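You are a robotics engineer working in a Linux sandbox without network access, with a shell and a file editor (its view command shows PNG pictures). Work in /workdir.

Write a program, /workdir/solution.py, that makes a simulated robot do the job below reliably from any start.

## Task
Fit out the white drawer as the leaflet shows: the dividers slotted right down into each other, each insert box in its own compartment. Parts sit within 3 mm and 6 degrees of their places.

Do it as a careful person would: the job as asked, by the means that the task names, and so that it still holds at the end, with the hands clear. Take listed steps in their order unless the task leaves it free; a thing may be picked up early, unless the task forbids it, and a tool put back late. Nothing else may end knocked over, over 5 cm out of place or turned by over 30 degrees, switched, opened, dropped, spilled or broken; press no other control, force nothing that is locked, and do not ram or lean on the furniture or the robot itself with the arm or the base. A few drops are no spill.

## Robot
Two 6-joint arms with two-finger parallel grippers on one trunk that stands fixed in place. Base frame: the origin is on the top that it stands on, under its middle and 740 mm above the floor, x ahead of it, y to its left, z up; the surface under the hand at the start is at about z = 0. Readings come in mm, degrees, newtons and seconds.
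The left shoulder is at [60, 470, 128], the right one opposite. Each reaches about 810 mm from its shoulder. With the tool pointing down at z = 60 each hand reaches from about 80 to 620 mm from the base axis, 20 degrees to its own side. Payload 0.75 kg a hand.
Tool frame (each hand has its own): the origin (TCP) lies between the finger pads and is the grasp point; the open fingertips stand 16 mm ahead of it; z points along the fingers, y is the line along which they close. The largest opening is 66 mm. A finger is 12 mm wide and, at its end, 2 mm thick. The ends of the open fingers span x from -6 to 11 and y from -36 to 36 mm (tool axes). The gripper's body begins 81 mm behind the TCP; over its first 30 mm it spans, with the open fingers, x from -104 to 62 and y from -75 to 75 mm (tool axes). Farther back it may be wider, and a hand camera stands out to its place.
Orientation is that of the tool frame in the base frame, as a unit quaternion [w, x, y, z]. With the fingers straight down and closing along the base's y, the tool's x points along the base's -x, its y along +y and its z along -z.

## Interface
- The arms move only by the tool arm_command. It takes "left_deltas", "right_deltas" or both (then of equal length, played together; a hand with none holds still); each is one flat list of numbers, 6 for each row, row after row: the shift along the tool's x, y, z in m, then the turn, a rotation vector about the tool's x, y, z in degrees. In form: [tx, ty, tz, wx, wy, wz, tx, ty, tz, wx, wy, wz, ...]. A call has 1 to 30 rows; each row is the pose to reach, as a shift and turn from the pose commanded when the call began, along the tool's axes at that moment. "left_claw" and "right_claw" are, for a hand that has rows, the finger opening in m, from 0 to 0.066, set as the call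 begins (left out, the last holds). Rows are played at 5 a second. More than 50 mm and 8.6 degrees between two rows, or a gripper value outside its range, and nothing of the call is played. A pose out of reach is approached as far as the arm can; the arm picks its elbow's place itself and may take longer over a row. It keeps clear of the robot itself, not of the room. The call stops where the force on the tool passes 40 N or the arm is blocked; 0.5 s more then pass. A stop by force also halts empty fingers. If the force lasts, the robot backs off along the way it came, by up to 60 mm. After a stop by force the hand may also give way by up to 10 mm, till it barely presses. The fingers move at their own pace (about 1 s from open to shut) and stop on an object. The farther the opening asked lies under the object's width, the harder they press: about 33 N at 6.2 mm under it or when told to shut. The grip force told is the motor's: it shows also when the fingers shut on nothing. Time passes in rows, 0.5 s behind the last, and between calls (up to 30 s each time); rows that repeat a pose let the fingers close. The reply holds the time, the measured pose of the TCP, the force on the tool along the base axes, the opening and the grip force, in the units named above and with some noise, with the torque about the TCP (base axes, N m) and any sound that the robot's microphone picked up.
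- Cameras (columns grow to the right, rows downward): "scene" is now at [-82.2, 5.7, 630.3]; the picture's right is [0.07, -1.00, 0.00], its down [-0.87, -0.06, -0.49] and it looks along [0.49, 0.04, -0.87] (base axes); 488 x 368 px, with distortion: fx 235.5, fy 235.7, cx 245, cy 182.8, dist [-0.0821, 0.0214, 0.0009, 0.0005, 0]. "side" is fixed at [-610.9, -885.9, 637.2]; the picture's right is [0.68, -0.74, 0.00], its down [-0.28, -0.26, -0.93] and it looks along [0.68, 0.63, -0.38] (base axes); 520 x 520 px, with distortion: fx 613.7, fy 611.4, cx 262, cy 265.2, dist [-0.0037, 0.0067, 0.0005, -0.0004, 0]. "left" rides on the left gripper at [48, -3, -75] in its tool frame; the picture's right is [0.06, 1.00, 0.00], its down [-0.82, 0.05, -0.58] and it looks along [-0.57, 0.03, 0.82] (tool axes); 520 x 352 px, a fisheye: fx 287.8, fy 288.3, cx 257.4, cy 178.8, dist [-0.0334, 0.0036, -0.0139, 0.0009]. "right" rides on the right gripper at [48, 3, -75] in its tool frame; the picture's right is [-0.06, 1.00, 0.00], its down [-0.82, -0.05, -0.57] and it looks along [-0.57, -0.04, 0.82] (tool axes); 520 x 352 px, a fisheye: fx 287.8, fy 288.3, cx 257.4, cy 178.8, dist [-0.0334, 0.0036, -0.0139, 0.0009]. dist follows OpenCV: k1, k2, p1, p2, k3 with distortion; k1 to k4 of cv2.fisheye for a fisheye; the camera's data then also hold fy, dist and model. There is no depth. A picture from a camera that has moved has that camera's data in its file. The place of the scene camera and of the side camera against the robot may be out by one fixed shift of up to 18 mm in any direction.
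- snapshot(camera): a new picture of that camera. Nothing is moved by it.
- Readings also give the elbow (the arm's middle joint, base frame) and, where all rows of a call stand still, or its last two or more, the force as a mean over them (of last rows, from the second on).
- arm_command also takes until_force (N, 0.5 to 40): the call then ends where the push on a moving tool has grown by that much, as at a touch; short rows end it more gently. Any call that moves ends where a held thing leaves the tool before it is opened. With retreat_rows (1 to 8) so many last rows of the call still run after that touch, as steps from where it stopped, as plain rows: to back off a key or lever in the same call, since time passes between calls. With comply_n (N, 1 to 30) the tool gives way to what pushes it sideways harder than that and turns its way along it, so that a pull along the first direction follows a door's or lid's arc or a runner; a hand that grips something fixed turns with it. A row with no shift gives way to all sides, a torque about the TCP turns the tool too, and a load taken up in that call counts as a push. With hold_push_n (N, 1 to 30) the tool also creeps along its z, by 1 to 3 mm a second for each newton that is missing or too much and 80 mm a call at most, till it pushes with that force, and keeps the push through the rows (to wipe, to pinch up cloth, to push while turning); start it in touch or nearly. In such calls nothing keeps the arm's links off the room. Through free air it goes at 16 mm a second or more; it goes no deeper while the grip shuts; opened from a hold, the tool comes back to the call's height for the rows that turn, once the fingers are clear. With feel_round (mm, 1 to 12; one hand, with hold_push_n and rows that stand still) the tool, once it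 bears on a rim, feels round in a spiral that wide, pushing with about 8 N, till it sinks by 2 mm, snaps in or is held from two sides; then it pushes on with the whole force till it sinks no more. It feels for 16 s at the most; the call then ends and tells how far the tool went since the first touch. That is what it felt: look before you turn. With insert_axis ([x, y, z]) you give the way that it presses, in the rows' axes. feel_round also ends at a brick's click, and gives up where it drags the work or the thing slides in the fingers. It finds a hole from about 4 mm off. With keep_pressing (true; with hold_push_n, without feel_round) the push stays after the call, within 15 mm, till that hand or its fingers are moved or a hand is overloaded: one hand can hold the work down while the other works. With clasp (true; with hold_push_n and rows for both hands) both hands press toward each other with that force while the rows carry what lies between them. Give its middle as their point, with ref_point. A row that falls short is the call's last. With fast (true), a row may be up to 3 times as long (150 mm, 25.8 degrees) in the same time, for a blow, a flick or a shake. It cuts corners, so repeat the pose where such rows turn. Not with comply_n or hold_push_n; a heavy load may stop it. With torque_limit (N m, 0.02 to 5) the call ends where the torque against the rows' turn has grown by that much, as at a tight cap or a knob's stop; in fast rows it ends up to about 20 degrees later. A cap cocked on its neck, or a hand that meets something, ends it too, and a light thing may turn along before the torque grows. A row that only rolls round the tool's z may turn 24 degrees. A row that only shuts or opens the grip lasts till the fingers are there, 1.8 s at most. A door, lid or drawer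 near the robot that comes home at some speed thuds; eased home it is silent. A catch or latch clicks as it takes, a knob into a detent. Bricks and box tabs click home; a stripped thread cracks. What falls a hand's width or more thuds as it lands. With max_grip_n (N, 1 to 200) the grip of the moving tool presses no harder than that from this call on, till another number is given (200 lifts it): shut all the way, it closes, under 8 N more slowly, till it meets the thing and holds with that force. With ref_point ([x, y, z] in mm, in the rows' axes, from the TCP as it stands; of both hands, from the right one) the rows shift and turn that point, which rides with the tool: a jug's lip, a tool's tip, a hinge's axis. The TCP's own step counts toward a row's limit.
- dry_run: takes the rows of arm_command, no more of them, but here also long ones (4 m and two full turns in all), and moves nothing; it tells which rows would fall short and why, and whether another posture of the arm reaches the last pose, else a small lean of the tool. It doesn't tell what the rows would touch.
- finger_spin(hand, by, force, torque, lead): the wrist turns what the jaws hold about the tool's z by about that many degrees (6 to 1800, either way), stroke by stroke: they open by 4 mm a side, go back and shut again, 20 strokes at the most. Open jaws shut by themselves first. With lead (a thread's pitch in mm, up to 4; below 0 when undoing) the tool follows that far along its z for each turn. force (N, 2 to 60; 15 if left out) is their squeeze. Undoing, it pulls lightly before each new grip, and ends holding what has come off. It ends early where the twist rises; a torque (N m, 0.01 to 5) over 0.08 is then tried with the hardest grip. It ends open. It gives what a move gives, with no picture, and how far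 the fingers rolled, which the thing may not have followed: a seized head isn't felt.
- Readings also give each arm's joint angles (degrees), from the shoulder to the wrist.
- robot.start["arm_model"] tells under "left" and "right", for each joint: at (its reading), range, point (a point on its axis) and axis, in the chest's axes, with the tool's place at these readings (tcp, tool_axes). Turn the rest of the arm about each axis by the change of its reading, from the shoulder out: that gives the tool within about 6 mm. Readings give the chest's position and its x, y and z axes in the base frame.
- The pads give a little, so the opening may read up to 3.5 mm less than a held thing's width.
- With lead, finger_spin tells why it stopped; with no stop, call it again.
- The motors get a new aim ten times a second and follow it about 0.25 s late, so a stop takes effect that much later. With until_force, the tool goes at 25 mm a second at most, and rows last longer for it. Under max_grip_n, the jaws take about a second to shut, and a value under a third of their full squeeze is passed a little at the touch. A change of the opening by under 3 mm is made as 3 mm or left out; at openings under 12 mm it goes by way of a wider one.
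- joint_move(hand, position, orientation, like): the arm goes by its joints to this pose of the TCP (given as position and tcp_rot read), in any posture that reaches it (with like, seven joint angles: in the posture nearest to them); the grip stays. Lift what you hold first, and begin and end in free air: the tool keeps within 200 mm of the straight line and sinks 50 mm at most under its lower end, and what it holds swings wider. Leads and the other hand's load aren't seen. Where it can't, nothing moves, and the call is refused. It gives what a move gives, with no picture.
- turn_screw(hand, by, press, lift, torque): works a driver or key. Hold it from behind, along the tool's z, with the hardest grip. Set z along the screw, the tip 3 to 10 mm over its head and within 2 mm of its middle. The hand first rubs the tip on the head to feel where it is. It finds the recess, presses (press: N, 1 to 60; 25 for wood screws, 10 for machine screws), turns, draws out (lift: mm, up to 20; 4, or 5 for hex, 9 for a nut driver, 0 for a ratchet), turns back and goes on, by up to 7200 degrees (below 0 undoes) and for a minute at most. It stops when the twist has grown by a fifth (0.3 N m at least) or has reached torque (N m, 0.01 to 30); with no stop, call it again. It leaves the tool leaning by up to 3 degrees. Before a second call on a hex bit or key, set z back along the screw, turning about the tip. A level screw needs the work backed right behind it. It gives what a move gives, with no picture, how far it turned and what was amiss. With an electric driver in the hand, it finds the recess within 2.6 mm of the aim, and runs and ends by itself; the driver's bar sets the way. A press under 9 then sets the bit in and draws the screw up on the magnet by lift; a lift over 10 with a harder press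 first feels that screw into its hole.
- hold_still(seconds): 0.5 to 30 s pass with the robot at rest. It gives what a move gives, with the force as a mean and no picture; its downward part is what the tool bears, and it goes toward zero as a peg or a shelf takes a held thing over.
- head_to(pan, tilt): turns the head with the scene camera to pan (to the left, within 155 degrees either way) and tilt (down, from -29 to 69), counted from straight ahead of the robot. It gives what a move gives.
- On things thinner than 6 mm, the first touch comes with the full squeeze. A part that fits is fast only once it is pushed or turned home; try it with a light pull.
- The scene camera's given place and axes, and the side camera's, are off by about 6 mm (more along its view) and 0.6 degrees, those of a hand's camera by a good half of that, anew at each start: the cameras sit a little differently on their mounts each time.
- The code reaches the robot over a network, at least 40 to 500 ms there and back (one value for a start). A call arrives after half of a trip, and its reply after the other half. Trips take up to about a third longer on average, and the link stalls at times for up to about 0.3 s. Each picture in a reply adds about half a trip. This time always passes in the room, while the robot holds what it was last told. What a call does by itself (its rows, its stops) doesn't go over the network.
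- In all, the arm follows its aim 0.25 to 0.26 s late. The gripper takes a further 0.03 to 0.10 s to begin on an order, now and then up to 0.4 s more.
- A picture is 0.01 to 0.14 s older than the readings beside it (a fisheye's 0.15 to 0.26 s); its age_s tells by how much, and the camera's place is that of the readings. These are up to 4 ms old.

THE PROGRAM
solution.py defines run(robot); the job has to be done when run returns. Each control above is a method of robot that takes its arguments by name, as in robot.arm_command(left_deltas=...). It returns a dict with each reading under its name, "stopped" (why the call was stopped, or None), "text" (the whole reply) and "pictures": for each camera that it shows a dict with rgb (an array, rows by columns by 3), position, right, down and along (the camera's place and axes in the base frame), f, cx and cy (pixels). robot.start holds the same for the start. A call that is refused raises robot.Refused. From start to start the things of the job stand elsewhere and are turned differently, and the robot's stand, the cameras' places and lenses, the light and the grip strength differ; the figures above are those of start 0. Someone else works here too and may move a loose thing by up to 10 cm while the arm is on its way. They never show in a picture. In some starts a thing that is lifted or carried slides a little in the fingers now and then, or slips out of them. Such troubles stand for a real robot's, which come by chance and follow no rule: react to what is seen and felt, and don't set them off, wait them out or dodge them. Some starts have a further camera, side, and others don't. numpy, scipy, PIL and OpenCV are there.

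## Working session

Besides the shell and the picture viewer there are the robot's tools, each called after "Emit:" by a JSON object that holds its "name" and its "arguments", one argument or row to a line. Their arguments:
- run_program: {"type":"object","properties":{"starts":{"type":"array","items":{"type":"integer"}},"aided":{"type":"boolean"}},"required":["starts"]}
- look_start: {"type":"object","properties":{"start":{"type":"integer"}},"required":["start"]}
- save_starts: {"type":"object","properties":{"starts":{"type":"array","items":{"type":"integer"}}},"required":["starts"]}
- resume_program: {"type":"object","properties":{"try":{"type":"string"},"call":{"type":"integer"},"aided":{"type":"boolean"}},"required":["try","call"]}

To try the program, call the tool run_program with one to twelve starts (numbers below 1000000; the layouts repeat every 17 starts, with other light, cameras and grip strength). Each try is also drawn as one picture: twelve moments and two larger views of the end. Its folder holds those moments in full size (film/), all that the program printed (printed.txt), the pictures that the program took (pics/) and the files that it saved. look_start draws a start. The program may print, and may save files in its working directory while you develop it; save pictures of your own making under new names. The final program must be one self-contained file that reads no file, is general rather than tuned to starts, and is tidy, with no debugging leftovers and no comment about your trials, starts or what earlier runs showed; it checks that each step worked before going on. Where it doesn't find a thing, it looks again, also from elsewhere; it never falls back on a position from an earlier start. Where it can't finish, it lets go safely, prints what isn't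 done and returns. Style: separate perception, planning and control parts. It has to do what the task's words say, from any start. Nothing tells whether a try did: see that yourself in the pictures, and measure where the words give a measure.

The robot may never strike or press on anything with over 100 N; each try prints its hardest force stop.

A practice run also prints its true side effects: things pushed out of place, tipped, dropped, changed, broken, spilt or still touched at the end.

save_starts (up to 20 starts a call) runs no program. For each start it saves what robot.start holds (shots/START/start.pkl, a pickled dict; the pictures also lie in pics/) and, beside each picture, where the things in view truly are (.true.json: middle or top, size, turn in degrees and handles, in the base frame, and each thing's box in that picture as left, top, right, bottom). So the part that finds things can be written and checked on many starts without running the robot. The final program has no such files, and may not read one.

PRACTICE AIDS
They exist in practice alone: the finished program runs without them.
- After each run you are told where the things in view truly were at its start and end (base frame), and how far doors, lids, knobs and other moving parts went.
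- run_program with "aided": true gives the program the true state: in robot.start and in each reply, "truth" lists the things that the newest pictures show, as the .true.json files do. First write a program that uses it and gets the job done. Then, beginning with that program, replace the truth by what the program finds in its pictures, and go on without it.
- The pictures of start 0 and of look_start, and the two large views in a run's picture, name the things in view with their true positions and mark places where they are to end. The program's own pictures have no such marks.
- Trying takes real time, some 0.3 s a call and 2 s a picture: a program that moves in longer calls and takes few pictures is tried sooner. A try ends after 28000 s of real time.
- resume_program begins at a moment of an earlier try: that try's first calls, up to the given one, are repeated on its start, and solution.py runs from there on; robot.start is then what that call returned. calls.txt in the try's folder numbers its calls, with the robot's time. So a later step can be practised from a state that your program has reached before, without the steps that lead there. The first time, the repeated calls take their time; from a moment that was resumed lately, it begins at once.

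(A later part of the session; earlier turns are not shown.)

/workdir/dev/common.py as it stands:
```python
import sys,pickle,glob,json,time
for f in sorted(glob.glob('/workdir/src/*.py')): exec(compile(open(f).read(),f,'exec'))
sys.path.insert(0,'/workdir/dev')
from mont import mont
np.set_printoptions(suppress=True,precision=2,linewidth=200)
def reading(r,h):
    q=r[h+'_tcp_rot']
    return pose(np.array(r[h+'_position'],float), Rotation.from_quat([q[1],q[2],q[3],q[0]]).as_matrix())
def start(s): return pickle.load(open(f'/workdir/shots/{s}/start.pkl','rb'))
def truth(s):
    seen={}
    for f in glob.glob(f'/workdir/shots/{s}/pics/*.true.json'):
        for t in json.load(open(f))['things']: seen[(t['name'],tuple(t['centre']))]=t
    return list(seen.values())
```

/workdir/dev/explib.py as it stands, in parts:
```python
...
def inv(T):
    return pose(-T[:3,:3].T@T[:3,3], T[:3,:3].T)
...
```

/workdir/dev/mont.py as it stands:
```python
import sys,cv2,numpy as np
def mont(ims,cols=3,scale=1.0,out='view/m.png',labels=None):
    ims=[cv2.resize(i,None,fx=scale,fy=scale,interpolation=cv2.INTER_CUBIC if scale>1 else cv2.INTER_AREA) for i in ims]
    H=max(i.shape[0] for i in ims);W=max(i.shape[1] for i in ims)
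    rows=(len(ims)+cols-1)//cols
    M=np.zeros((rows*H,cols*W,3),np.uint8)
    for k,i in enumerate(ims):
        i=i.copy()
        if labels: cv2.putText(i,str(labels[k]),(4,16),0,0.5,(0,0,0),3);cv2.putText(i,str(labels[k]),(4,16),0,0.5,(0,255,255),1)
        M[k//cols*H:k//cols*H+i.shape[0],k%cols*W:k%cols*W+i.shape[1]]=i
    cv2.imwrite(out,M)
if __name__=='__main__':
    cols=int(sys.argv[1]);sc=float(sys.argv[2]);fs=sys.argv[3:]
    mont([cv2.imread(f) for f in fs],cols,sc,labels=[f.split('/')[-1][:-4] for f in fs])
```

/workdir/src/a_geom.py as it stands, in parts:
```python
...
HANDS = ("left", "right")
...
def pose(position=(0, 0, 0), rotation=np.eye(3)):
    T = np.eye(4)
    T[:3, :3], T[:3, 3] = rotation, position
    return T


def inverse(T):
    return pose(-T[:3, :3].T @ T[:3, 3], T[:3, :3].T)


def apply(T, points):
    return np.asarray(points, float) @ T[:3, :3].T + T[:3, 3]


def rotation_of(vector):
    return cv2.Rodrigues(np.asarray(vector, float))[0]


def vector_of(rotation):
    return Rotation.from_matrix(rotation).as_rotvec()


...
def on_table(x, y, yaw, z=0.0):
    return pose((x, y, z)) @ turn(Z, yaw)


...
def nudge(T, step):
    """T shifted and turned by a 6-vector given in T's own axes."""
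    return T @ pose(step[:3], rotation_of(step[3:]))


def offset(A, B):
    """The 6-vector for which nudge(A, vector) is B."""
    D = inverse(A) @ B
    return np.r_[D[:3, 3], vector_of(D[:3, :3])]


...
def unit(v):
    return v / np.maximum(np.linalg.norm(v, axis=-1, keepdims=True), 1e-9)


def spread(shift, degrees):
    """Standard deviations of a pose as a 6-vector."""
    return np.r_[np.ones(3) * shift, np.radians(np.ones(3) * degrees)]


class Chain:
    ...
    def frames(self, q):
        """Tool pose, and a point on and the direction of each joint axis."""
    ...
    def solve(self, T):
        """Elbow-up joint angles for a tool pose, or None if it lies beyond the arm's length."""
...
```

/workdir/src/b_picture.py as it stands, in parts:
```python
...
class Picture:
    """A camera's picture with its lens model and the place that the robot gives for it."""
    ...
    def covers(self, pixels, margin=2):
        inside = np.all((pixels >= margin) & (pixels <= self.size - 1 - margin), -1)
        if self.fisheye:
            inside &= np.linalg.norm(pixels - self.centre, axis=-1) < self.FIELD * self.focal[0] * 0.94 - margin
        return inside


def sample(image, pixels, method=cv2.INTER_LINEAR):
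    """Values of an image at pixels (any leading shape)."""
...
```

View /workdir/view/m.png

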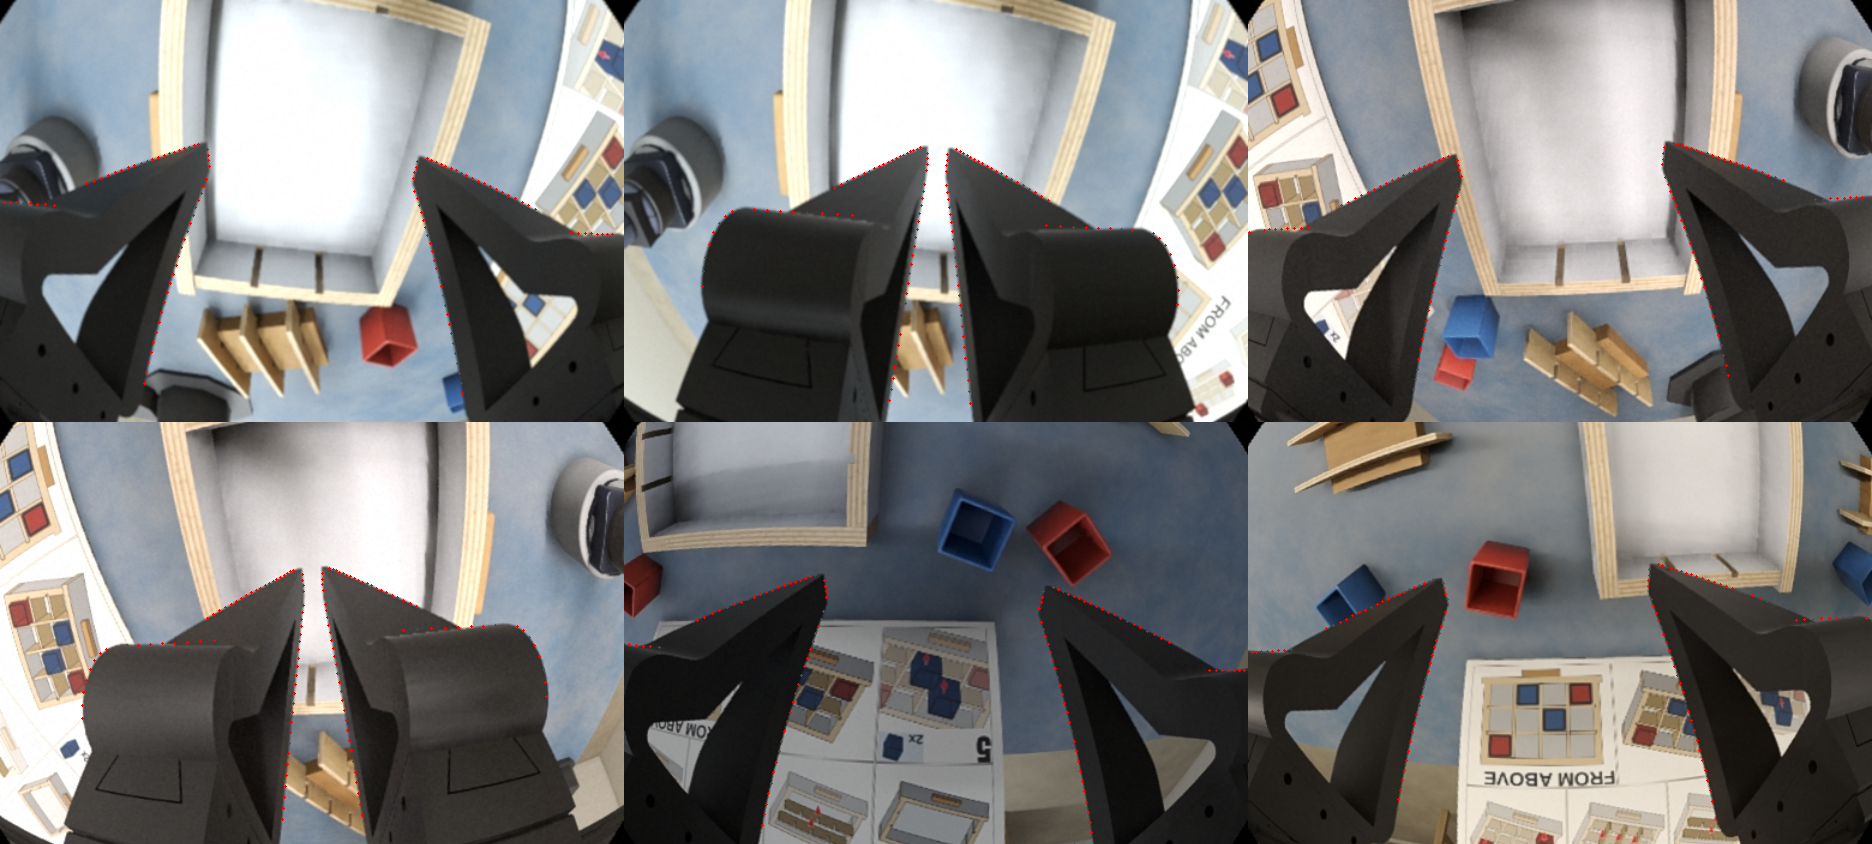

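```bash
cd /workdir; cat > src/c_shapes.py <<'E'


# ======================================================================
# Perception: what the things look like
# ======================================================================

TABLE, WHITE, PLY, FACE, OAK, GROOVE, RED, BLUE = range(8)
# Warmth (red against blue), redness (red against green) and log brightness of each surface.
LOOKS = np.array([(-0.14, -0.07, -0.5), (0.0, 0.0, 0.0), (0.14, 0.05, 0.1), (0.28, 0.08, -0.3),
                  (0.35, 0.12, -0.3), (0.2, 0.06, -0.8), (0.55, 0.5, -0.8), (-0.55, -0.35, -1.0)])

PITCH = 54.0            # from one compartment to the next
HALF_LENGTH, HALF_WIDTH = 106.0, 78.0       # inside of the drawer
FLOOR, RIM = 6.0, 62.0
BOARD, BOARD_HEIGHT, SLOT = 6.0, 45.0, 7.0
BOX, BOX_HEIGHT, BOX_WALL = 46.0, 60.0, 3.0
LONG_AT = (-PITCH / 2, PITCH / 2)
SHORT_AT = (-PITCH, 0.0, PITCH)


class Shape:
    """A union of blocks (x0, x1, y0, y1, z0, z1), each with a surface for its x, y and z faces."""

    def __init__(self, blocks):
        bounds = np.array([block[:6] for block in blocks], float).reshape(-1, 3, 2)
        self.low, self.high = bounds[..., 0], bounds[..., 1]
        self.surfaces = np.array([np.broadcast_to(block[6], 3) for block in blocks])
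        self.extent = np.array([self.low.min(0), self.high.max(0)])
        self.corners = np.array(list(itertools.product(*self.extent.T)))
        self.edges = np.array(list(self._creases(bounds)))

    def _creases(self, bounds):
        cuts = [np.unique(bounds[:, axis]) for axis in range(3)]
        middles = np.stack(np.meshgrid(*[(c[1:] + c[:-1]) / 2 for c in cuts], indexing="ij"), -1)[..., None, :]
        solid = np.pad(((middles > self.low) & (middles < self.high)).all(-1).any(-1), 1).astype(int)
        for axis in range(3):
            u, v = (axis + 1) % 3, (axis + 2) % 3
            s = solid.transpose(u, v, axis)
            quarters = np.array([s[1:, 1:], s[:-1, 1:], s[1:, :-1], s[:-1, :-1]])
            kind = np.tensordot([1, 2, 4, 8], quarters, 1) * (quarters.sum(0) % 2)
            for i, j in np.argwhere(kind.any(-1)):
                changes = np.flatnonzero(np.diff(kind[i, j]))
                for first, last in zip(changes, changes[1:]):
                    if kind[i, j, last]:
                        ends = np.empty((2, 3))
                        ends[:, u], ends[:, v], ends[:, axis] = cuts[u][i], cuts[v][j], cuts[axis][[first, last]]
                        yield ends

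    def cast(self, origin, rays):
        """Distance to, surface of and face axis of the first hit of each ray."""
        slopes = 1 / np.where(np.abs(rays) < 1e-9, 1e-9, rays)
        distance, surface, face = np.full(len(rays), np.inf), np.zeros(len(rays), int), np.zeros(len(rays), int)
        a, b = (self.extent - origin)[:, None] * slopes
        near = np.flatnonzero(np.maximum(np.minimum(a, b).max(1), 0) <= np.maximum(a, b).min(1))
        slopes = slopes[near].T.astype(np.float32)[:, None]
        a, b = (np.array([self.low, self.high]) - origin).astype(np.float32).transpose(0, 2, 1)[..., None] * slopes
        entries = np.minimum(a, b)
        entry = entries.max(0)
        entry[(entry > np.maximum(a, b).min(0)) | (entry < 0)] = np.inf
        block, ray = entry.argmin(0), np.arange(len(near))
        distance[near], face[near] = entry[block, ray], entries[:, block, ray].argmax(0)
        surface[near] = self.surfaces[block, face[near]]
        return distance, surface, face


def between_slots(half, slots, width=SLOT):
    """The stretches of -half..half that remain between slots."""
    cuts = [-half] + [at + side * width / 2 for at in slots for side in (-1, 1)] + [half]
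    return list(zip(cuts[::2], cuts[1::2]))


def drawer_shape():
    """Origin under the middle of the inside; the front with its handle faces -y."""
    a, b, wall = HALF_LENGTH, HALF_WIDTH, (WHITE, WHITE, PLY)
    blocks = [(-a - 12, a + 12, -b, b, 0, FLOOR, WHITE), (-a - 12, a + 12, b, b + 12, 0, RIM, wall),
              (-126, 126, -b - 16, -b, 0, RIM, (PLY, WHITE, PLY)), (-40, 40, -b - 34, -b - 16, 28, 40, OAK)]
    for side in (-1, 1):
        blocks.append((*sorted((side * (a + 4), side * (a + 8))), -b, b, 0, RIM, (GROOVE, GROOVE, PLY)))
        blocks.append((*sorted((side * (a + 8), side * (a + 12))), -b, b, 0, RIM, wall))
        blocks += [(*sorted((side * a, side * (a + 4))), *span, 0, RIM, (WHITE, GROOVE, PLY))
                   for span in between_slots(b, LONG_AT)]
    return Shape(blocks)


def divider_shape(length, slots, slots_up):
    """Origin in the middle of the lower edge, x along the board."""
    lower, upper = (0, BOARD_HEIGHT / 2), (BOARD_HEIGHT / 2, BOARD_HEIGHT)
    whole, cut = (lower, upper) if slots_up else (upper, lower)
    thick, wood = (-BOARD / 2, BOARD / 2), (PLY, FACE, PLY)
    return Shape([(-length / 2, length / 2, *thick, *whole, wood)]
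                 + [(*span, *thick, *cut, wood) for span in between_slots(length / 2, slots)])


def holder_shape(length, width, slots):
    """Origin under the middle, x along the slots."""
    along = (-length / 2, length / 2)
    return Shape([(*along, -width / 2, width / 2, 0, FLOOR, OAK)]
                 + [(*along, *span, FLOOR, 22, OAK) for span in between_slots(width / 2, slots)])


def box_shape(colour):
    """Origin under the middle."""
    out, inner = BOX / 2, BOX / 2 - BOX_WALL
    blocks = [(-out, out, -out, out, 0, BOX_WALL, colour)]
    for span in ((-out, -inner), (inner, out)):
        blocks += [(*span, -out, out, 0, BOX_HEIGHT, colour), (-out, out, *span, 0, BOX_HEIGHT, colour)]
    return Shape(blocks)


HOLDER_SLOTS = {"long": (-30.0, 30.0), "short": (-50.0, 0.0, 50.0)}
SHAPES = {"drawer": drawer_shape(),
          "long": divider_shape(218, SHORT_AT, True), "short": divider_shape(154, LONG_AT, False),
          "long holder": holder_shape(120, 100, HOLDER_SLOTS["long"]),
          "short holder": holder_shape(100, 140, HOLDER_SLOTS["short"]),
          "red": box_shape(RED), "blue": box_shape(BLUE)}


class Frame:
    """A pose, in the world or riding on a parent frame; with a kind it is one of the things."""

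    def __init__(self, local, parent=None, kind=None):
        self.local, self.parent, self.kind = local, parent, kind
        self.shape = SHAPES.get(kind)

    @property
    def world(self):
        return self.parent.world @ self.local if self.parent else self.local

    def rides_on(self, frame):
        return self is frame or bool(self.parent and self.parent.rides_on(frame))

    def attach(self, parent):
        self.local = inverse(parent.world) @ self.world if parent else self.world
        self.parent = parent
E
cat > src/d_fit.py <<'E'


# ======================================================================
# Perception: fitting the things' edges to pictures
# ======================================================================

def looks_of(rgb):
    """Warmth, redness and log brightness, as in LOOKS."""
    r, g, b = np.moveaxis(np.maximum(rgb, 0), -1, 0)
    return np.stack([(r - b) / (r + b + 12), (r - g) / (r + g + 12), np.log((r + g + b) / 3 + 12)], -1)


class View:
    """A picture, the frame of its camera and a mask of what the robot hides in it."""

    def __init__(self, picture, camera, hidden=None):
        self.picture, self.camera = picture, camera
        self.hidden = np.zeros(picture.rgb.shape[:2], np.uint8) if hidden is None else hidden

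    def project(self, points):
        return self.picture.project(apply(inverse(self.camera.world), points))

    def shows(self, pixels):
        return self.picture.covers(pixels) & (sample(self.hidden, pixels, cv2.INTER_NEAREST) == 0)

    def trace(self, things, pixels):
        """Distance, surface and face number (-1: none of the things) seen at pixels."""
        C = self.camera.world
        rays = self.picture.rays(pixels).reshape(-1, 3) @ C[:3, :3].T
        distance, surface, face = np.full(len(rays), np.inf), np.full(len(rays), TABLE), np.full(len(rays), -1)
        for number, thing in enumerate(things):
            T = inverse(thing.world)
            d, s, f = thing.shape.cast(apply(T, C[:3, 3]), rays @ T[:3, :3].T)
            first = d < distance
            distance[first], surface[first], face[first] = d[first], s[first], 3 * number + f[first]
        return [a.reshape(pixels.shape[:-1]) for a in (distance, surface, face)]

    def across(self, points, tangents):
        """Pixels of edge points, the edges' normals there, and the pixels along the normal for each mm."""
        pixels = self.project(points)
        slope = np.stack([self.project(points + 0.1 * axis) - pixels for axis in (X, Y, Z)], -1) / 0.1
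        along = unit(np.einsum("nij,nj->ni", slope, tangents))
        normals = np.c_[along[:, 1], -along[:, 0]]
        return pixels, normals, np.einsum("ni,nij->nj", normals, slope)


class Probes:
    """Short scan lines across the edges that a view should show, and the edges found along them."""

    STEP = 0.5        # px between the readings of a scan line

    def __init__(self, view, points, tangents, owners, sides, trust, reach):
        self.view, self.points, self.owners, self.trust = view, points, owners, trust
        self.pixels, self.normals, self.gain = view.across(points, tangents)
        self.contrast = np.linalg.norm((sides[1] - sides[0]) * (1, 1, 0.2), axis=1) > 0.1
        self._scan(sides, reach)

    def _scan(self, sides, reach):
        s = np.arange(-reach - 2, reach + 2.01, self.STEP)
        line = self.pixels[:, None] + self.normals[:, None] * s[:, None]
        aside = self.normals[:, None, ::-1] * (1, -1)
        rgb = np.mean([sample(self.view.picture.rgb, line + k * aside, cv2.INTER_CUBIC) for k in (-1.2, 0, 1.2)], 0)
        slope = ndimage.gaussian_filter1d(rgb, 1.2, 1, order=1) / self.STEP
        strength = np.linalg.norm(slope @ np.array([(0.25, 0.25, 0.25), (1, 0, -1), (0.5, -0.5, 0)]).T, axis=-1)
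        before, here, after = strength[:, 3:-5], strength[:, 4:-4], strength[:, 5:-3]
        peak = (here > before) & (here >= after)
        self.grid = s[4:-4]
        self.found = self.grid + peak * self.STEP * 0.5 * (after - before) / np.maximum(2 * here - before - after, 1e-6)
        looks = looks_of(rgb)
        change, expected = looks[:, 7:-1] - looks[:, 1:-7], (sides[1] - sides[0])[:, None]
        leeway = (0.05, 0.04, 0.6) + 0.45 * np.abs(expected)
        likeness = np.exp(-0.5 * (((change - expected) / leeway) ** 2).sum(-1))
        clarity = here / (rgb[:, 4:-4].mean(-1) + 40)
        shown = self.view.shows(line)
        self.quality = peak * likeness * clarity ** 2 / (clarity ** 2 + 0.05 ** 2) * shown[:, 4:-4]
        self.rgb = rgb

    def slopes(self, frame):
        """How far each edge moves along its scan line as a frame is nudged."""
        T = frame.world
        sign = np.array([owner.rides_on(frame) for owner in self.owners], float) - self.view.camera.rides_on(frame)
        gain = self.gain @ T[:3, :3] * sign[:, None]
        return np.hstack([gain, np.cross(apply(inverse(T), self.points), gain)])


def probe_things(view, things, tracked, reach, spacing=5.0):
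    """Probes on the visible edges of the tracked things, or None; the other things only hide them."""
    ends = np.concatenate([apply(thing.world, thing.shape.edges) for thing in tracked])
    owners = np.concatenate([[thing] * len(thing.shape.edges) for thing in tracked])
    pixels = view.project(ends)
    counts = np.minimum(np.linalg.norm(pixels[:, 1] - pixels[:, 0], axis=1) / spacing + 0.3, 80).astype(int)
    edge = np.repeat(np.arange(len(ends)), counts)
    share = (np.arange(len(edge)) - (np.cumsum(counts) - counts)[edge] + 0.5) / counts[edge]
    run = ends[edge, 1] - ends[edge, 0]
    points, tangents = ends[edge, 0] + run * share[:, None], unit(run)
    pixels, normals, _ = view.across(points, tangents)
    keep = np.flatnonzero(view.shows(pixels))
    if len(keep):
        distance = np.linalg.norm(points[keep] - view.camera.world[:3, 3], axis=1)
        keep = keep[view.trace(things, pixels[keep])[0] > distance - 0.5]
    if not len(keep):
        return None
    _, surface, face = view.trace(things, pixels[keep] + normals[keep] * np.array([-2.2, -0.3, 0.3, 2.2])[:, None, None])
    looks = LOOKS[surface]
    inner, outer = looks[2] - looks[1], looks[3] - looks[0]
    clean = (surface[0] == surface[1]) & (surface[2] == surface[3]) & (face[0] == face[1]) & (face[2] == face[3])
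    stark = (inner[:, 0] * outer[:, 0] > 0.012) & (np.abs(outer[:, 0] - inner[:, 0]) < 1.2 * np.abs(inner[:, 0]))
    trust = np.where(stark, np.where(clean, 1.0, 0.4), 0.25 * (clean & (face[1] % 3 != face[2] % 3)))
    trust /= 1 + np.bincount(edge[keep], trust > 0)[edge[keep]] / 12
    used = trust > 0
    if not used.any():
        return None
    keep = keep[used]
    probes = Probes(view, points[keep], tangents[keep], owners[edge[keep]], looks[[0, 3]][:, used], trust[used], reach)
    probes.surface = surface[:, used]; probes.tangents = tangents[keep]; probes.clean = clean[used]
    return probes


class Fit:
    """Moves frames so that predicted edges meet those in the pictures.

    `free` maps each frame to its uncertainty (standard deviations or a covariance, in its own
    axes); `probe(reach)` gives the Probes for the frames as they stand.
    """

    NOISE = 0.35      # px
    CLUTTER = 0.06

    def __init__(self, free, probe, reaches=(10, 4, 3)):
        self.frames = list(free)
        self.priors = [frame.local for frame in self.frames]
        self.prior = np.zeros((6 * len(free), 6 * len(free)))
        for k, doubt in enumerate(free.values()):
            self.prior[6 * k:6 * k + 6, 6 * k:6 * k + 6] = doubt if np.ndim(doubt) == 2 else np.diag(np.square(doubt))
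        self.covariance, self.probes, self.score = self.prior, [], 0.0
        self.owners = self.matched = self.trust = np.zeros(0)
        for reach in reaches:
            self.probes = [p for p in probe(reach) if p]
            if self.probes:
                self._improve(reach)

    def _improve(self, reach):
        J = np.vstack([np.hstack([p.slopes(frame) for frame in self.frames]) for p in self.probes])
        quality, found, trust, contrast, self.owners = (np.concatenate([getattr(p, name) for p in self.probes])
                                                        for name in ("quality", "found", "trust", "contrast", "owners"))
        moved = np.concatenate([offset(prior, frame.local) for prior, frame in zip(self.priors, self.frames)])
        stiffness = np.linalg.inv(self.prior)
        best = np.argsort(-quality, 1)[:, :max(3, int(reach * 0.6))]
        quality, found = np.take_along_axis(quality, best, 1), np.take_along_axis(found, best, 1)

        def settle(step, widths):
            for width in widths:
                pull = quality * np.exp(-0.5 * ((found - (J @ step)[:, None]) / width) ** 2)
                match, pull = pull.max(1), pull ** 2
                aim = (pull * found).sum(1) / np.maximum(pull.sum(1), 1e-30)
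                weight = trust * match / (match + 2 * self.CLUTTER) / max(self.NOISE, width / 2) ** 2
                information = J.T * weight @ J + stiffness
                step = np.linalg.solve(information, J.T @ (weight * aim) - stiffness @ moved)
            score = trust @ np.log1p(match / self.CLUTTER) - 0.5 * (step + moved) @ stiffness @ (step + moved)
            return score, step, information, match, aim - J @ step, weight

        results = [settle(np.zeros(len(moved)), np.geomspace(reach / 2, 0.7, 10))]
        if reach > 5:
            results += [settle(step, np.geomspace(2.5, 0.7, 8)) for step in self._guesses(J, quality, found, trust, reach)]
        self.score, step, information, match, self.residual, self.weight = max(results, key=lambda result: result[0])
        self.covariance = np.linalg.inv(information)
        self.matched, self.trust = match > self.CLUTTER, trust * contrast
        self.J = J
        for k, frame in enumerate(self.frames):
            frame.local = nudge(frame.local, step[6 * k:6 * k + 6])

    def _guesses(self, J, quality, found, trust, reach):
        """The most promising of many steps drawn from the frames' uncertainty."""
        draws = np.random.default_rng(0).standard_normal((1500, len(self.prior))) @ np.linalg.cholesky(self.prior).T
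        shifts = draws @ J.T
        scale = min(1.0, 0.55 * reach / max(shifts.std(), 1e-6))
        grid = np.arange(-reach - 6, reach + 7)
        table = (quality[..., None] * np.exp(-0.5 * ((found[..., None] - grid) / 2.0) ** 2)).max(1)
        cells = np.clip(np.rint(shifts * scale - grid[0]).astype(int), 0, len(grid) - 1)
        scores = np.log1p(table / (3 * self.CLUTTER))[np.arange(len(J)), cells] @ trust
        return draws[np.argsort(-scores)[:16]] * scale

    def support(self, *things):
        """The share of the things' clear edges that were found, and how much edge that is."""
        mine = np.array([not things or owner in things for owner in self.owners], bool)
        seen = float(self.trust[mine] @ self.matched[mine])
        return seen / max(float(self.trust[mine].sum()), 1e-6), seen

    def doubt(self, frame):
        k = 6 * self.frames.index(frame)
        return self.covariance[k:k + 6, k:k + 6]

    def undo(self):
        for frame, prior in zip(self.frames, self.priors):
            frame.local = prior


def aim_view(view, things, tracked, frame, reach=44, scale=4):
    """Turns a camera's frame so that the colours of the tracked things roughly cover the pictured ones."""
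    width, height = view.picture.size // scale
    pixels = (np.stack(np.meshgrid(np.arange(width), np.arange(height)), -1) + 0.5) * scale - 0.5
    _, surface, face = view.trace(things, pixels)
    mine = np.isin(face // 3, [things.index(thing) for thing in tracked]).astype(np.uint8)
    region = cv2.dilate(mine, np.ones((7, 7), np.uint8)).astype(np.float32)
    if not region.any():
        return
    seen = looks_of(cv2.resize(view.picture.rgb, (width, height), interpolation=cv2.INTER_AREA))[..., 0]
    pad = reach // scale
    seen, shown = (np.pad(a.astype(np.float32), pad) for a in (np.clip(seen, -0.45, 0.35), view.shows(pixels)))
    drawn = np.clip(LOOKS[surface, 0], -0.45, 0.35).astype(np.float32)

    def total(a, b):
        return cv2.matchTemplate(shown * a, region * b, cv2.TM_CCORR)

    count = total(1, 1) + 1
    sum_seen, sum_drawn = total(seen, 1), total(1, drawn)
    variance = (total(seen ** 2, 1) - sum_seen ** 2 / count) * (total(1, drawn ** 2) - sum_drawn ** 2 / count)
    score = (total(seen, drawn) - sum_seen * sum_drawn / count) / np.sqrt(np.maximum(variance, 0.5)) * count ** 0.15
    shift = (np.array(np.unravel_index(score.argmax(), score.shape))[::-1] - pad) * scale
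    middle = pixels[region > 0].mean(0)
    expected, actual = view.picture.rays(np.array([middle, middle + shift]))
    C = view.camera.world
    frame.local = C @ pose(rotation=rotation_of(np.cross(actual, expected))) @ inverse(C) @ frame.local
E
cat >> dev/common.py <<'E'
def true_things(tr):
    out=[]
    for t in tr:
        n=t['name'];x,y,z=t['centre'];T=on_table(x,y,t['yaw'])
        if 'drawer' in n: out.append(Frame(T@pose((0,11,0)),kind='drawer'))
        elif 'divider' in n: out.append(Frame(T@pose((0,0,6)),kind=n.split()[0]))
        elif 'box' in n: out.append(Frame(T,kind=n.split()[0]))
        elif 'holder' in n: out.append(Frame(T,kind='short holder' if 'wide' in n else 'long holder'))
    for t in out:
        if t.kind in HOLDER_SLOTS:
            H=[o for o in out if o.kind==t.kind+' holder'][0]
            t.attach(H); t.local=pose((0,min(HOLDER_SLOTS[t.kind],key=lambda y:abs(y-t.local[1,3])),6))
    return out
def draw(view,things,fit=None,sc=1.2,crop=None):
    im=np.clip(view.picture.rgb[...,::-1],0,255).astype(np.uint8)
    im=cv2.resize(im,None,fx=sc,fy=sc,interpolation=cv2.INTER_CUBIC)
    cs,_=cv2.findContours(view.hidden,cv2.RETR_LIST,cv2.CHAIN_APPROX_SIMPLE)
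    cv2.drawContours(im,[((c+.5)*sc).astype(np.int32) for c in cs],-1,(255,128,0),1)
    def dot(u,c): cv2.circle(im,tuple((((u+.5)*sc-.5)*16).astype(int)),14,c,-1,cv2.LINE_AA,4)
    if fit is None:
        p=probe_things(view,things,things,3,3)
        if p:
            for u in p.pixels: dot(u,(255,0,255))
    else:
        o=0
        for p in fit.probes:
            if p.view is view:
                for u,m,c in zip(p.pixels,fit.matched[o:],p.contrast): dot(u,((0,200,0) if m else (0,0,255)) if c else ((200,200,0) if m else (200,0,200)))
            o+=len(p.pixels)
    return im
D6=np.array([1,1,1,57.3,57.3,57.3])
E
cat > src/e_hand.py <<'E'


# ======================================================================
# Perception: the robot in its own pictures
# ======================================================================

# Outline of the finger on the +y side, in the tool frame with the gripper shut.
FINGER_EDGES = np.array([((-24.8, 6.5, -50), (-1.1, 0.1, 16.5)), ((-1.1, 0.1, 16.5), (8.8, 0.1, 16.5)),
                         ((8.8, 1.9, 16.5), (16.9, 18.2, -23)), ((25.1, 10, -43.1), (25.1, 24.6, -43.1))])
KNUCKLE, KNUCKLE_RADIUS = np.array([17.1, 26.6, -49.3]), 10.1
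MIRROR = np.array([1, -1, 1])


def knuckle_points(degrees):
    angles = np.radians(degrees)
    return KNUCKLE + KNUCKLE_RADIUS * np.c_[np.cos(angles), 0 * angles, np.sin(angles)]


def finger_outline(opening):
    """Points and tangents of the outline of both fingers as the hand's camera sees it."""
    arc = knuckle_points(np.linspace(25, -55, 9))
    points, tangents = [(arc[1:] + arc[:-1]) / 2], [unit(arc[1:] - arc[:-1])]
    for (a, b), count in zip(FINGER_EDGES, (24, 5, 20, 8)):
        points.append(a + (b - a) * (np.arange(count)[:, None] + 1) / (count + 1))
        tangents.append(np.tile(unit(b - a), (count, 1)))
    points, tangents = np.vstack(points) + Y * opening / 2, np.vstack(tangents)
    return np.r_[points, points * MIRROR], np.r_[tangents, -tangents * MIRROR]


def fit_mount(mount, shots):
    """Finds how the camera sits on the hand from (picture, opening) pairs that show its fingers."""
    hand = Frame(pose())
    camera = Frame(mount, hand)

    def probe(reach):
        for picture, opening in shots:
            points, tangents = finger_outline(opening)
            sides = np.zeros((2, len(points), 3))
            sides[1] = (-0.07, -0.04, 1.0)
            yield Probes(View(picture, camera), points, tangents, np.array([hand] * len(points)), sides,
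                         np.full(len(points), 0.5), reach)

    fit = Fit({camera: spread(4.0, 0.35)}, probe, (30, 16, 8, 3, 2))
    return camera.local, fit.support()[0]


def fill_outline(mask, view, points, value=1):
    """Fills a closed outline whose sides are straight in the world."""
    run = np.roll(points, -1, 0) - points
    dense = (points[:, None] + run[:, None] * np.linspace(0, 1, 8, endpoint=False)[:, None]).reshape(-1, 3)
    cv2.fillPoly(mask, [np.rint(view.project(dense)).astype(np.int32)], value)


def finger_mask(view, tool, opening):
    """What its own fingers hide from a hand's camera."""
    outline = np.vstack([(-35, 9.3, -79), FINGER_EDGES[0], FINGER_EDGES[1, 1], FINGER_EDGES[2, 0], (18.3, 21.1, -30),
                         knuckle_points(np.linspace(50, -60, 7)), (21, 27, -60), (20, 27, -85)])
    knuckle = knuckle_points(np.linspace(60, -60, 7))
    mask = np.zeros(view.hidden.shape, np.uint8)
    for part in (outline, np.r_[knuckle[1:], knuckle[:0:-1] - Y * 19]):
        for side in (1, MIRROR):
            fill_outline(mask, view, apply(tool, (part + Y * opening / 2) * side))
    return cv2.dilate(mask, np.ones((7, 7), np.uint8))
E
cat > dev/t4.py <<'E'
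exec(open('dev/common.py').read())
M0,g,m=pickle.load(open('dev/mounts.pkl','rb'))
S=pickle.load(open('dev/sweep.pkl','rb'))
MT={}
for i,h in enumerate(HANDS):
    MT[h]=nudge(M0[h],m[i])
    M,sup=fit_mount(M0[h],[(Picture(S[h][k][2]),w) for k,w in ((0,66),(6,6))]);print(offset(MT[h],M)*D6,sup)
L=pickle.load(open('runs/002_start0/log.pkl','rb'))
things=true_things(truth(0));ims=[];out=[]
for i,e in enumerate(L):
    if e[0]=='go': last=e[2]
    if e[0]=='snap' and e[1]!='scene':
        h=e[1];p=Picture(e[2]['pictures'][h]);R=reading(last,h)
        hand=Frame(R);v=View(p,Frame(MT[h],hand));v.hidden=finger_mask(v,R,66)
        main=min([t for t in things if t.kind in('drawer','long holder','short holder')],key=lambda t:np.linalg.norm(t.world[:2,3]-R[:2,3]))
        tr=[t for t in things if t.rides_on(main)]
        t0=time.time();aim_view(v,things,tr,hand);t1=time.time()
        f=Fit({hand:spread(8,3)},lambda r:[probe_things(v,things,tr,r)],(14,10,4,3))
        print(i,h,main.kind,R[:3,3],hand.local[:3,3]-R[:3,3],np.degrees(vector_of(hand.local[:3,:3]@R[:3,:3].T)),np.array(f.support()),np.sqrt(np.diag(f.doubt(hand)))*D6,round(t1-t0,2),round(time.time()-t1,2))
        ims.append(draw(v,things,f,0.9));out.append((v,tr,hand))
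mont(ims,4)
E
python3 dev/t4.py
```

```text
[ 0.08 -0.1   0.14 -0.02 -0.05  0.02] 0.8653846153846154
[-0.12 -0.04  0.12  0.    0.06 -0.03] 0.8615384615384616
3 left long holder [152.7 298.9 111. ] [ 1.16 -1.33  3.7 ] [ 0.06 -0.2   3.61] [  0.98 152.47] [0.14 0.28 0.22 0.08 0.07 0.08] 0.04 0.15
4 right drawer [152.4  -3.2 199.9] [2.13 5.81 0.21] [-0.11 -2.79 -1.7 ] [  0.83 100.78] [0.2  0.41 0.18 0.12 0.07 0.04] 0.04 0.16
6 left long holder [189.7 297.   63.1] [-1.11 -0.53  3.41] [-0.13 -0.43  3.96] [  0.92 138.55] [0.09 0.16 0.14 0.06 0.06 0.07] 0.04 0.15
7 right drawer [169.8   1.  135.8] [2.03 5.03 0.55] [-0.06 -2.95 -1.23] [ 0.8  93.98] [0.09 0.22 0.1  0.09 0.05 0.03] 0.04 0.17
9 left long holder [238.5 324.9 107.2] [-0.3  -1.48  0.14] [-0.31 -0.59  4.42] [  0.91 140.35] [0.14 0.09 0.12 0.08 0.08 0.03] 0.04 0.14
10 right drawer [239.2 -37.5 143.3] [4.56 1.4  1.89] [ 0.94 -1.93 -0.94] [ 0.69 76.72] [0.12 0.25 0.14 0.11 0.06 0.04] 0.04 0.16
12 left long holder [243.5 321.1  73.7] [ 0.1  -1.33  1.65] [-0.3  -0.27  4.  ] [  0.89 136.96] [0.09 0.04 0.08 0.06 0.06 0.03] 0.04 0.15
13 right drawer [241.7  81.   97. ] [ 3.02  3.89 -0.02] [ 0.37 -1.65 -1.83] [ 0.91 78.08] [0.21 0.16 0.08 0.11 0.11 0.07] 0.04 0.13
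16 left drawer [241.7 104.  169.5] [4.36 0.34 0.87] [-1.55  1.09  3.96] [ 0.64 91.58] [0.13 0.33 0.16 0.13 0.06 0.03] 0.04 0.16
17 right short holder [ 202.4 -252.2  112. ] [2.15 2.98 0.67] [-0.46 -1.9   0.21] [  0.94 114.88] [0.23 0.11 0.08 0.07 0.12 0.03] 0.03 0.11
19 left drawer [242.  -37.8  94.2] [ 1.57 -4.01  1.45] [-0.8   0.12  3.96] [ 0.76 59.25] [0.25 0.2  0.1  0.14 0.13 0.08] 0.03 0.08
20 right short holder [ 112.3 -276.8  103.9] [2.71 4.21 1.93] [-0.31 -2.25 -0.2 ] [ 0.95 97.25] [0.1  0.29 0.16 0.11 0.07 0.07] 0.03 0.11
22 left drawer [300.7  95.6 164.7] [ 3.56  0.12 -2.13] [-1.16 -0.28  3.02] [ 0.77 48.28] [0.51 0.4  0.45 0.17 0.23 0.06] 0.03 0.08
23 right short holder [ 111.7 -275.    60.3] [2.05 3.64 1.4 ] [-0.08 -2.04  0.43] [ 0.93 74.79] [0.09 0.26 0.14 0.09 0.06 0.09] 0.03 0.11
25 left long holder [370.3 206.4  92.8] [-2.08 -4.29  3.88] [-0.31 -0.52  3.81] [ 1.  60.5] [0.24 0.26 0.54 0.19 0.13 0.09] 0.03 0.05
27 right drawer [ 375.9 -128.5  174.6] [-2.15 -2.83 14.85] [ 0.86 -3.28 -1.62] [ 0.97 23.64] [0.89 6.35 5.07 1.33 0.25 0.15] 0.02 0.03
```

View /workdir/view/m.png

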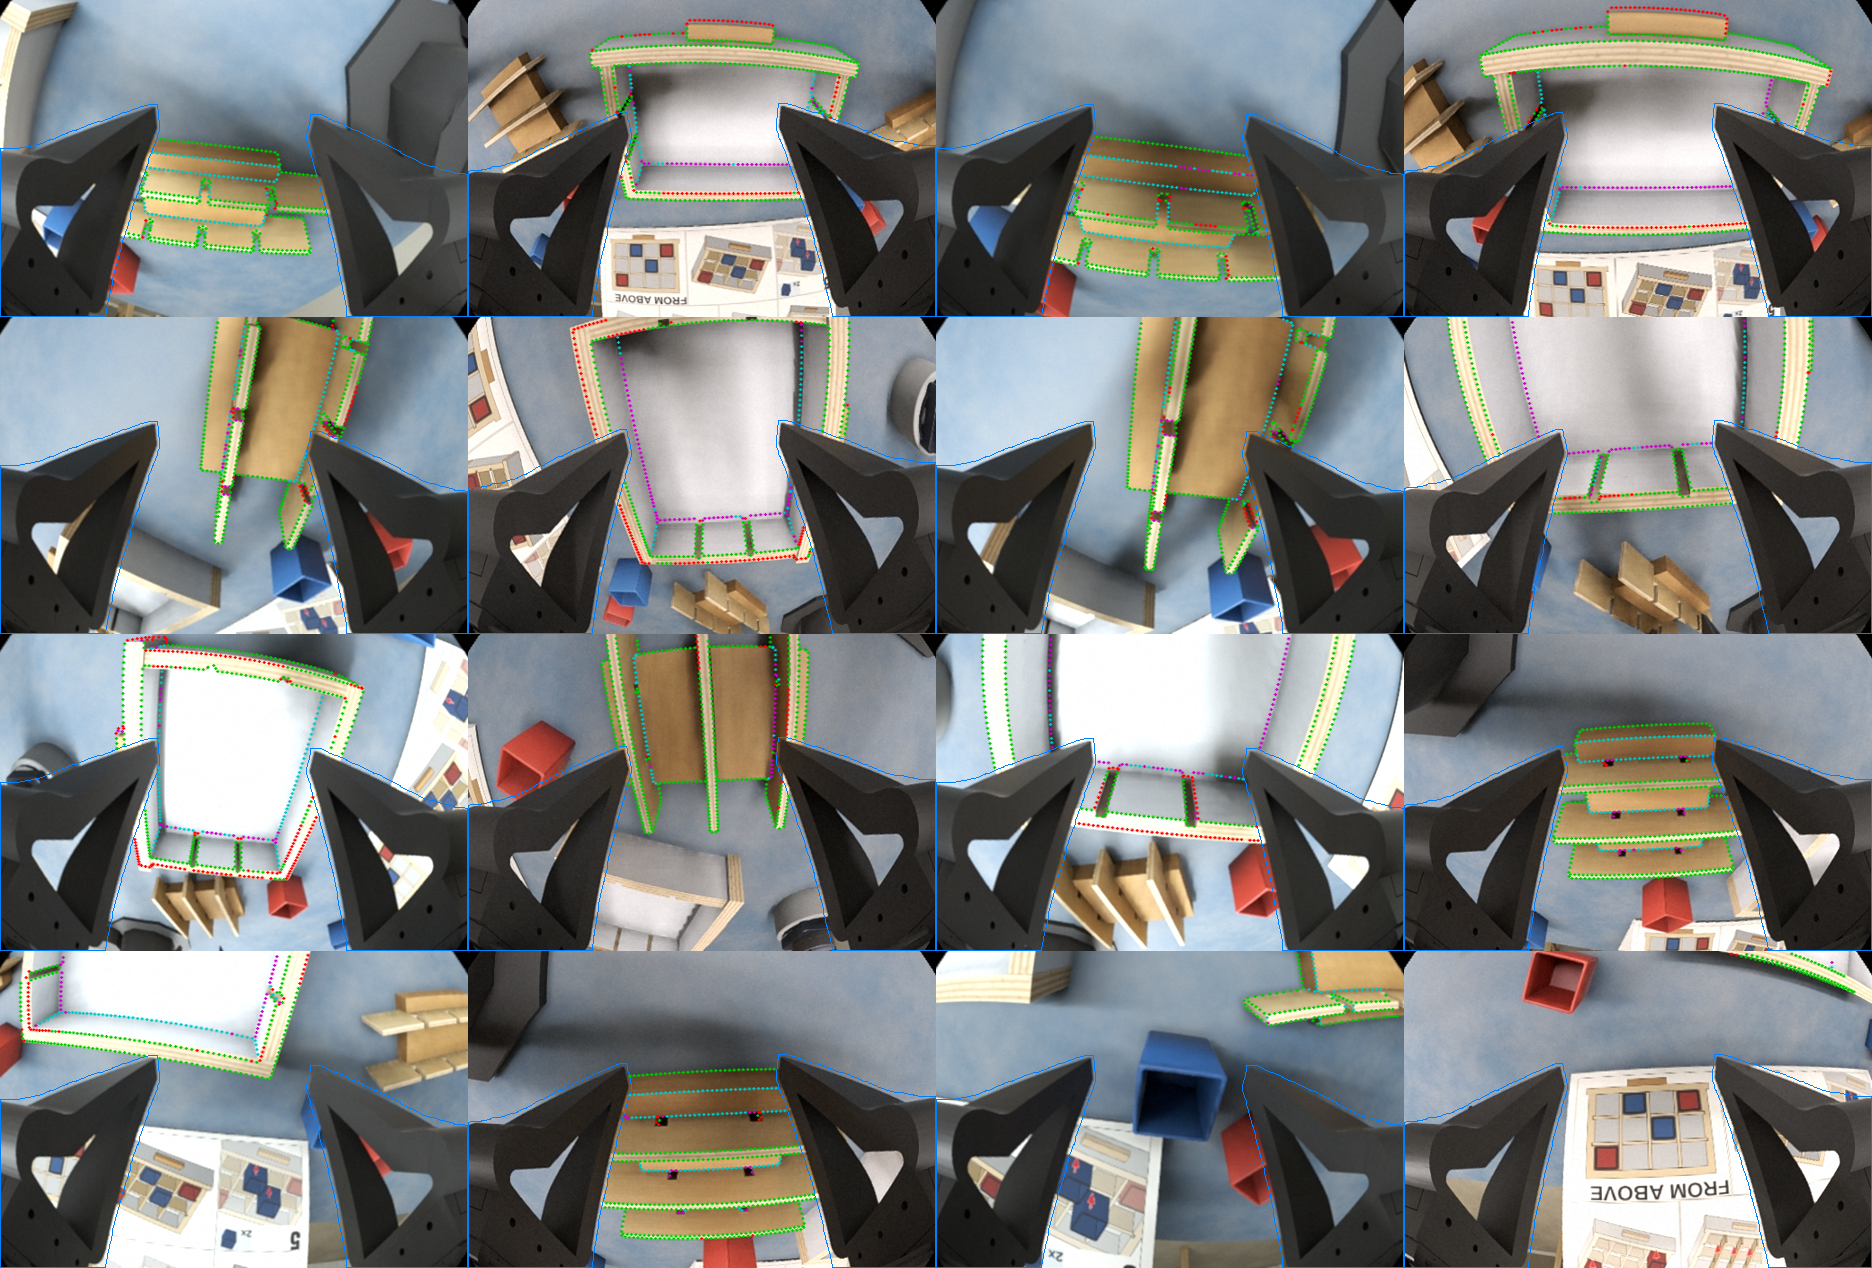

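```bash
cd /workdir; cat > dev/geo.py <<'E'
def geofit(items,kinds,R=4,sig=2.0,show=True):
    # items: (view, things, tracked, free frames list); solves offsets of the grid planes of the shapes
    keys={}
    def key(kind,a,c):
        sym=(a==0) or (a==1 and kind!='drawer')
        if kind in('red','blue'): kind='box'; a=0 if a<2 else 2
        k=(kind,a,round(abs(c) if sym else c,2));return keys.setdefault(k,len(keys)),(np.sign(c) if sym else 1)
    rows=[];nf=0
    for v,things,tr,fr in items:
        p=probe_things(v,things,tr,R,3)
        if p is None: continue
        G=np.zeros((len(p.points),80))
        for i,o in enumerate(p.owners):
            if o.kind not in kinds: continue
            T=o.world;loc=apply(inverse(T),p.points[i]);t=p.tangents[i]@T[:3,:3];g=p.gain[i]@T[:3,:3]
            for a in range(3):
                if abs(t[a])<.5:
                    k,s=key(o.kind,a,loc[a]);G[i,k]+=s*g[a]
        rows.append((p,G,np.hstack([p.slopes(f) for f in fr]),nf));nf+=6*len(fr)
    n=len(keys);N=sum(len(r[1]) for r in rows);J=np.zeros((N,n+nf));o=0
    for p,G,S,k in rows: J[o:o+len(G),:n]=G[:,:n];J[o:o+len(G),n+k:n+k+S.shape[1]]=S;o+=len(G)
    q,f,tr=[np.concatenate([getattr(r[0],a) for r in rows]) for a in('quality','found','trust')]
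    fixed=lambda k:(k[0]=='drawer' and ((k[1]==2 and k[2] in(0,62)) or (k[1]==0 and k[2]==126)))
    K=np.diag(1/np.r_[[.05 if fixed(k) else sig for k in keys],np.tile(spread(5,2),nf//6)]**2);x=np.zeros(n+nf)
    for w in np.geomspace(R/1.5,.6,25):
        pull=q*np.exp(-.5*((f-(J@x)[:,None])/w)**2);m=pull.max(1);pull=pull**2
        aim=(pull*f).sum(1)/np.maximum(pull.sum(1),1e-30);W=tr*m/(m+.12)/.35**2
        H=J.T*W@J+K;x=np.linalg.solve(H,J.T@(W*aim))
    sd=np.sqrt(np.diag(np.linalg.inv(H)))
    print('rms',np.sqrt((W*(aim-J@x)**2).sum()/W.sum()))
    last=None
    for k in sorted(keys):
        if k[:2]!=last: print('\n',k[:2],end=' ');last=k[:2]
        print(f'{k[2]}->{k[2]+x[keys[k]]:.2f}({sd[keys[k]]:.2f})',end='  ')
    print()
E
cat > dev/t5.py <<'E'
exec(open('dev/t4.py').read().replace("print(i,h","(i,h"))
exec(open('dev/geo.py').read())
items=[(v,things,tr,[hand]) for v,tr,hand in out]
for s in range(1,17):
    d=start(s);th=true_things(truth(s));tr=[t for t in th if t.kind=='drawer']
    for hi,h in enumerate(HANDS):
        R=reading(d,h);hand=Frame(R);v=View(Picture(d['pictures'][h]),Frame(nudge(M0[h],m[2*s+hi]),hand));v.hidden=finger_mask(v,R,66)
        aim_view(v,th,th,hand)
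        f=Fit({hand:spread(8,3)},lambda r:[probe_things(v,th,th,r)],(14,10,4,3))
        print(s,h,offset(R,hand.local)*D6,np.array(f.support()))
        f=Fit({hand:spread(2,1)},lambda r:[probe_things(v,th,tr,r)],(6,3))
        if f.support()[1]>30: items.append((v,th,tr,[hand]))
geofit(items,['drawer','long','short','long holder','short holder'],5)
E
python3 dev/t5.py
```

```text
[ 0.08 -0.1   0.14 -0.02 -0.05  0.02] 0.8653846153846154
[-0.12 -0.04  0.12  0.    0.06 -0.03] 0.8615384615384616
1 left [-5.92  0.72 -1.03 -0.28 -0.32 -1.45] [ 0.7  89.02]
1 right [-10.93   4.96  -1.13   3.13  -1.15  -5.23] [  0.73 102.71]
2 left [ -2.47  -6.47 -10.45   2.12   1.8   -1.53] [ 0.71 48.46]
2 right [-6.68  0.82 -1.5  -0.35  1.65 -3.17] [  0.83 192.43]
3 left [-5.03  1.25 -2.67 -0.13 -1.7   0.42] [  0.77 160.8 ]
3 right [ 3.37  2.98 -5.86 -3.21  1.04 -3.72] [  0.82 113.77]
4 left [ 0.41  1.8  -2.11  1.72  1.43  2.13] [  0.75 107.1 ]
4 right [-1.3  -1.13 -2.55 -0.46  2.35 -1.81] [  0.82 191.87]
5 left [-6.6   4.04 -2.1   0.7   1.96  0.77] [  0.85 148.92]
5 right [-4.84 -5.48 -4.47 -1.6   5.29 -3.76] [  0.72 117.74]
6 left [-6.44 -4.82  0.07 -1.68 -2.32 -1.97] [  0.84 125.81]
6 right [-3.61  3.49 -2.41  1.65  0.83  0.48] [  0.84 136.45]
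7 left [-1.9   2.12 -1.29 -1.3  -1.1   2.89] [  0.82 145.66]
7 right [-6.11  5.27 -1.72 -1.89  2.08  3.46] [  0.8  104.02]
8 left [-0.23 -6.79 -2.35  1.5  -0.77  3.56] [  0.82 150.11]
8 right [ 0.03 -0.96  0.52 -0.58  0.99 -2.31] [  0.83 161.22]
9 left [ 2.07  2.17 -4.52  5.91  5.74 -0.93] [  0.8 193.2]
9 right [-5.35 -4.64 -0.39  0.19  0.34 -0.42] [  0.73 105.77]
10 left [ -4.29 -11.14   0.7   -0.04  -4.03  -2.63] [ 0.77 85.62]
10 right [-1.18  8.86 -6.12 -2.81 -0.11 -3.76] [ 0.63 38.02]
11 left [-2.51 -5.79 -9.04  0.03 -0.3  -0.85] [  0.69 160.35]
11 right [ 1.77  2.84 -1.72 -3.35  1.    1.39] [  0.76 148.54]
12 left [ 0.48 -0.54 -0.77  2.64  0.68  1.09] [  0.7  161.84]
12 right [-1.74 -6.82 -1.77  0.2   2.63 -3.84] [  0.8  155.71]
13 left [-8.85  5.16 -1.47  0.02  1.98  0.22] [  0.75 112.21]
13 right [-8.08 -5.08 -2.55 -0.08  2.46 -0.17] [  0.75 124.33]
14 left [ 3.09 -7.81 -3.73 -1.92 -2.1   1.51] [  0.74 102.9 ]
14 right [-7.34 -3.91 -3.68  4.48  0.12  1.14] [ 0.67 56.8 ]
15 left [ -7.35  12.85 -14.84   1.84  -4.48   3.19] [ 0.4  59.49]
15 right [ 0.83  3.36 -0.56  0.86  1.05  4.06] [ 0.66 97.35]
16 left [-2.7   0.32  2.48  1.02  1.   -2.96] [  0.77 122.89]
16 right [ 4.73  7.3  -4.72 -2.77  2.52  0.47] [  0.78 157.4 ]
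rms 0.334738925263379

 ('drawer', 0) 40.0->39.50(0.08)  106.0->104.14(0.07)  110.0->106.85(0.10)  118.0->118.97(0.07)  126.0->126.02(0.05)  
 ('drawer', 1) -112.0->-108.69(0.53)  -94.0->-93.41(0.52)  -78.0->-78.28(0.52)  -30.5->-30.33(0.52)  -23.5->-23.77(0.52)  23.5->23.21(0.52)  30.5->29.68(0.52)  78.0->76.99(0.52)  90.0->91.92(0.53)  
 ('drawer', 2) 0.0->0.06(0.05)  6.0->12.26(0.10)  28.0->32.96(1.19)  40.0->44.19(0.19)  62.0->61.92(0.05)  
 ('long', 0) 3.5->3.55(0.04)  50.5->50.33(0.05)  57.5->57.74(0.06)  109.0->108.91(0.13)  
 ('long', 1) 3.0->2.83(0.01)  
 ('long', 2) 0.0->0.75(0.84)  22.5->21.62(0.83)  45.0->44.86(0.83)  
 ('long holder', 0) 60.0->59.91(0.08)  
 ('long holder', 1) 26.5->25.94(0.10)  33.5->34.26(0.09)  50.0->49.99(0.05)  
 ('long holder', 2) 0.0->0.83(0.84)  22.0->22.02(0.83)  
 ('short', 0) 23.5->23.47(0.15)  30.5->32.50(0.11)  77.0->76.80(0.08)  
 ('short', 1) 3.0->2.87(0.02)  
 ('short', 2) 0.0->0.78(0.86)  22.5->21.39(0.87)  45.0->44.78(0.86)  
 ('short holder', 0) 50.0->49.86(0.07)  
 ('short holder', 1) 3.5->3.32(0.16)  46.5->45.93(0.15)  53.5->53.97(0.16)  70.0->69.91(0.07)  
 ('short holder', 2) 0.0->0.82(0.88)  22.0->22.10(0.86)  
```

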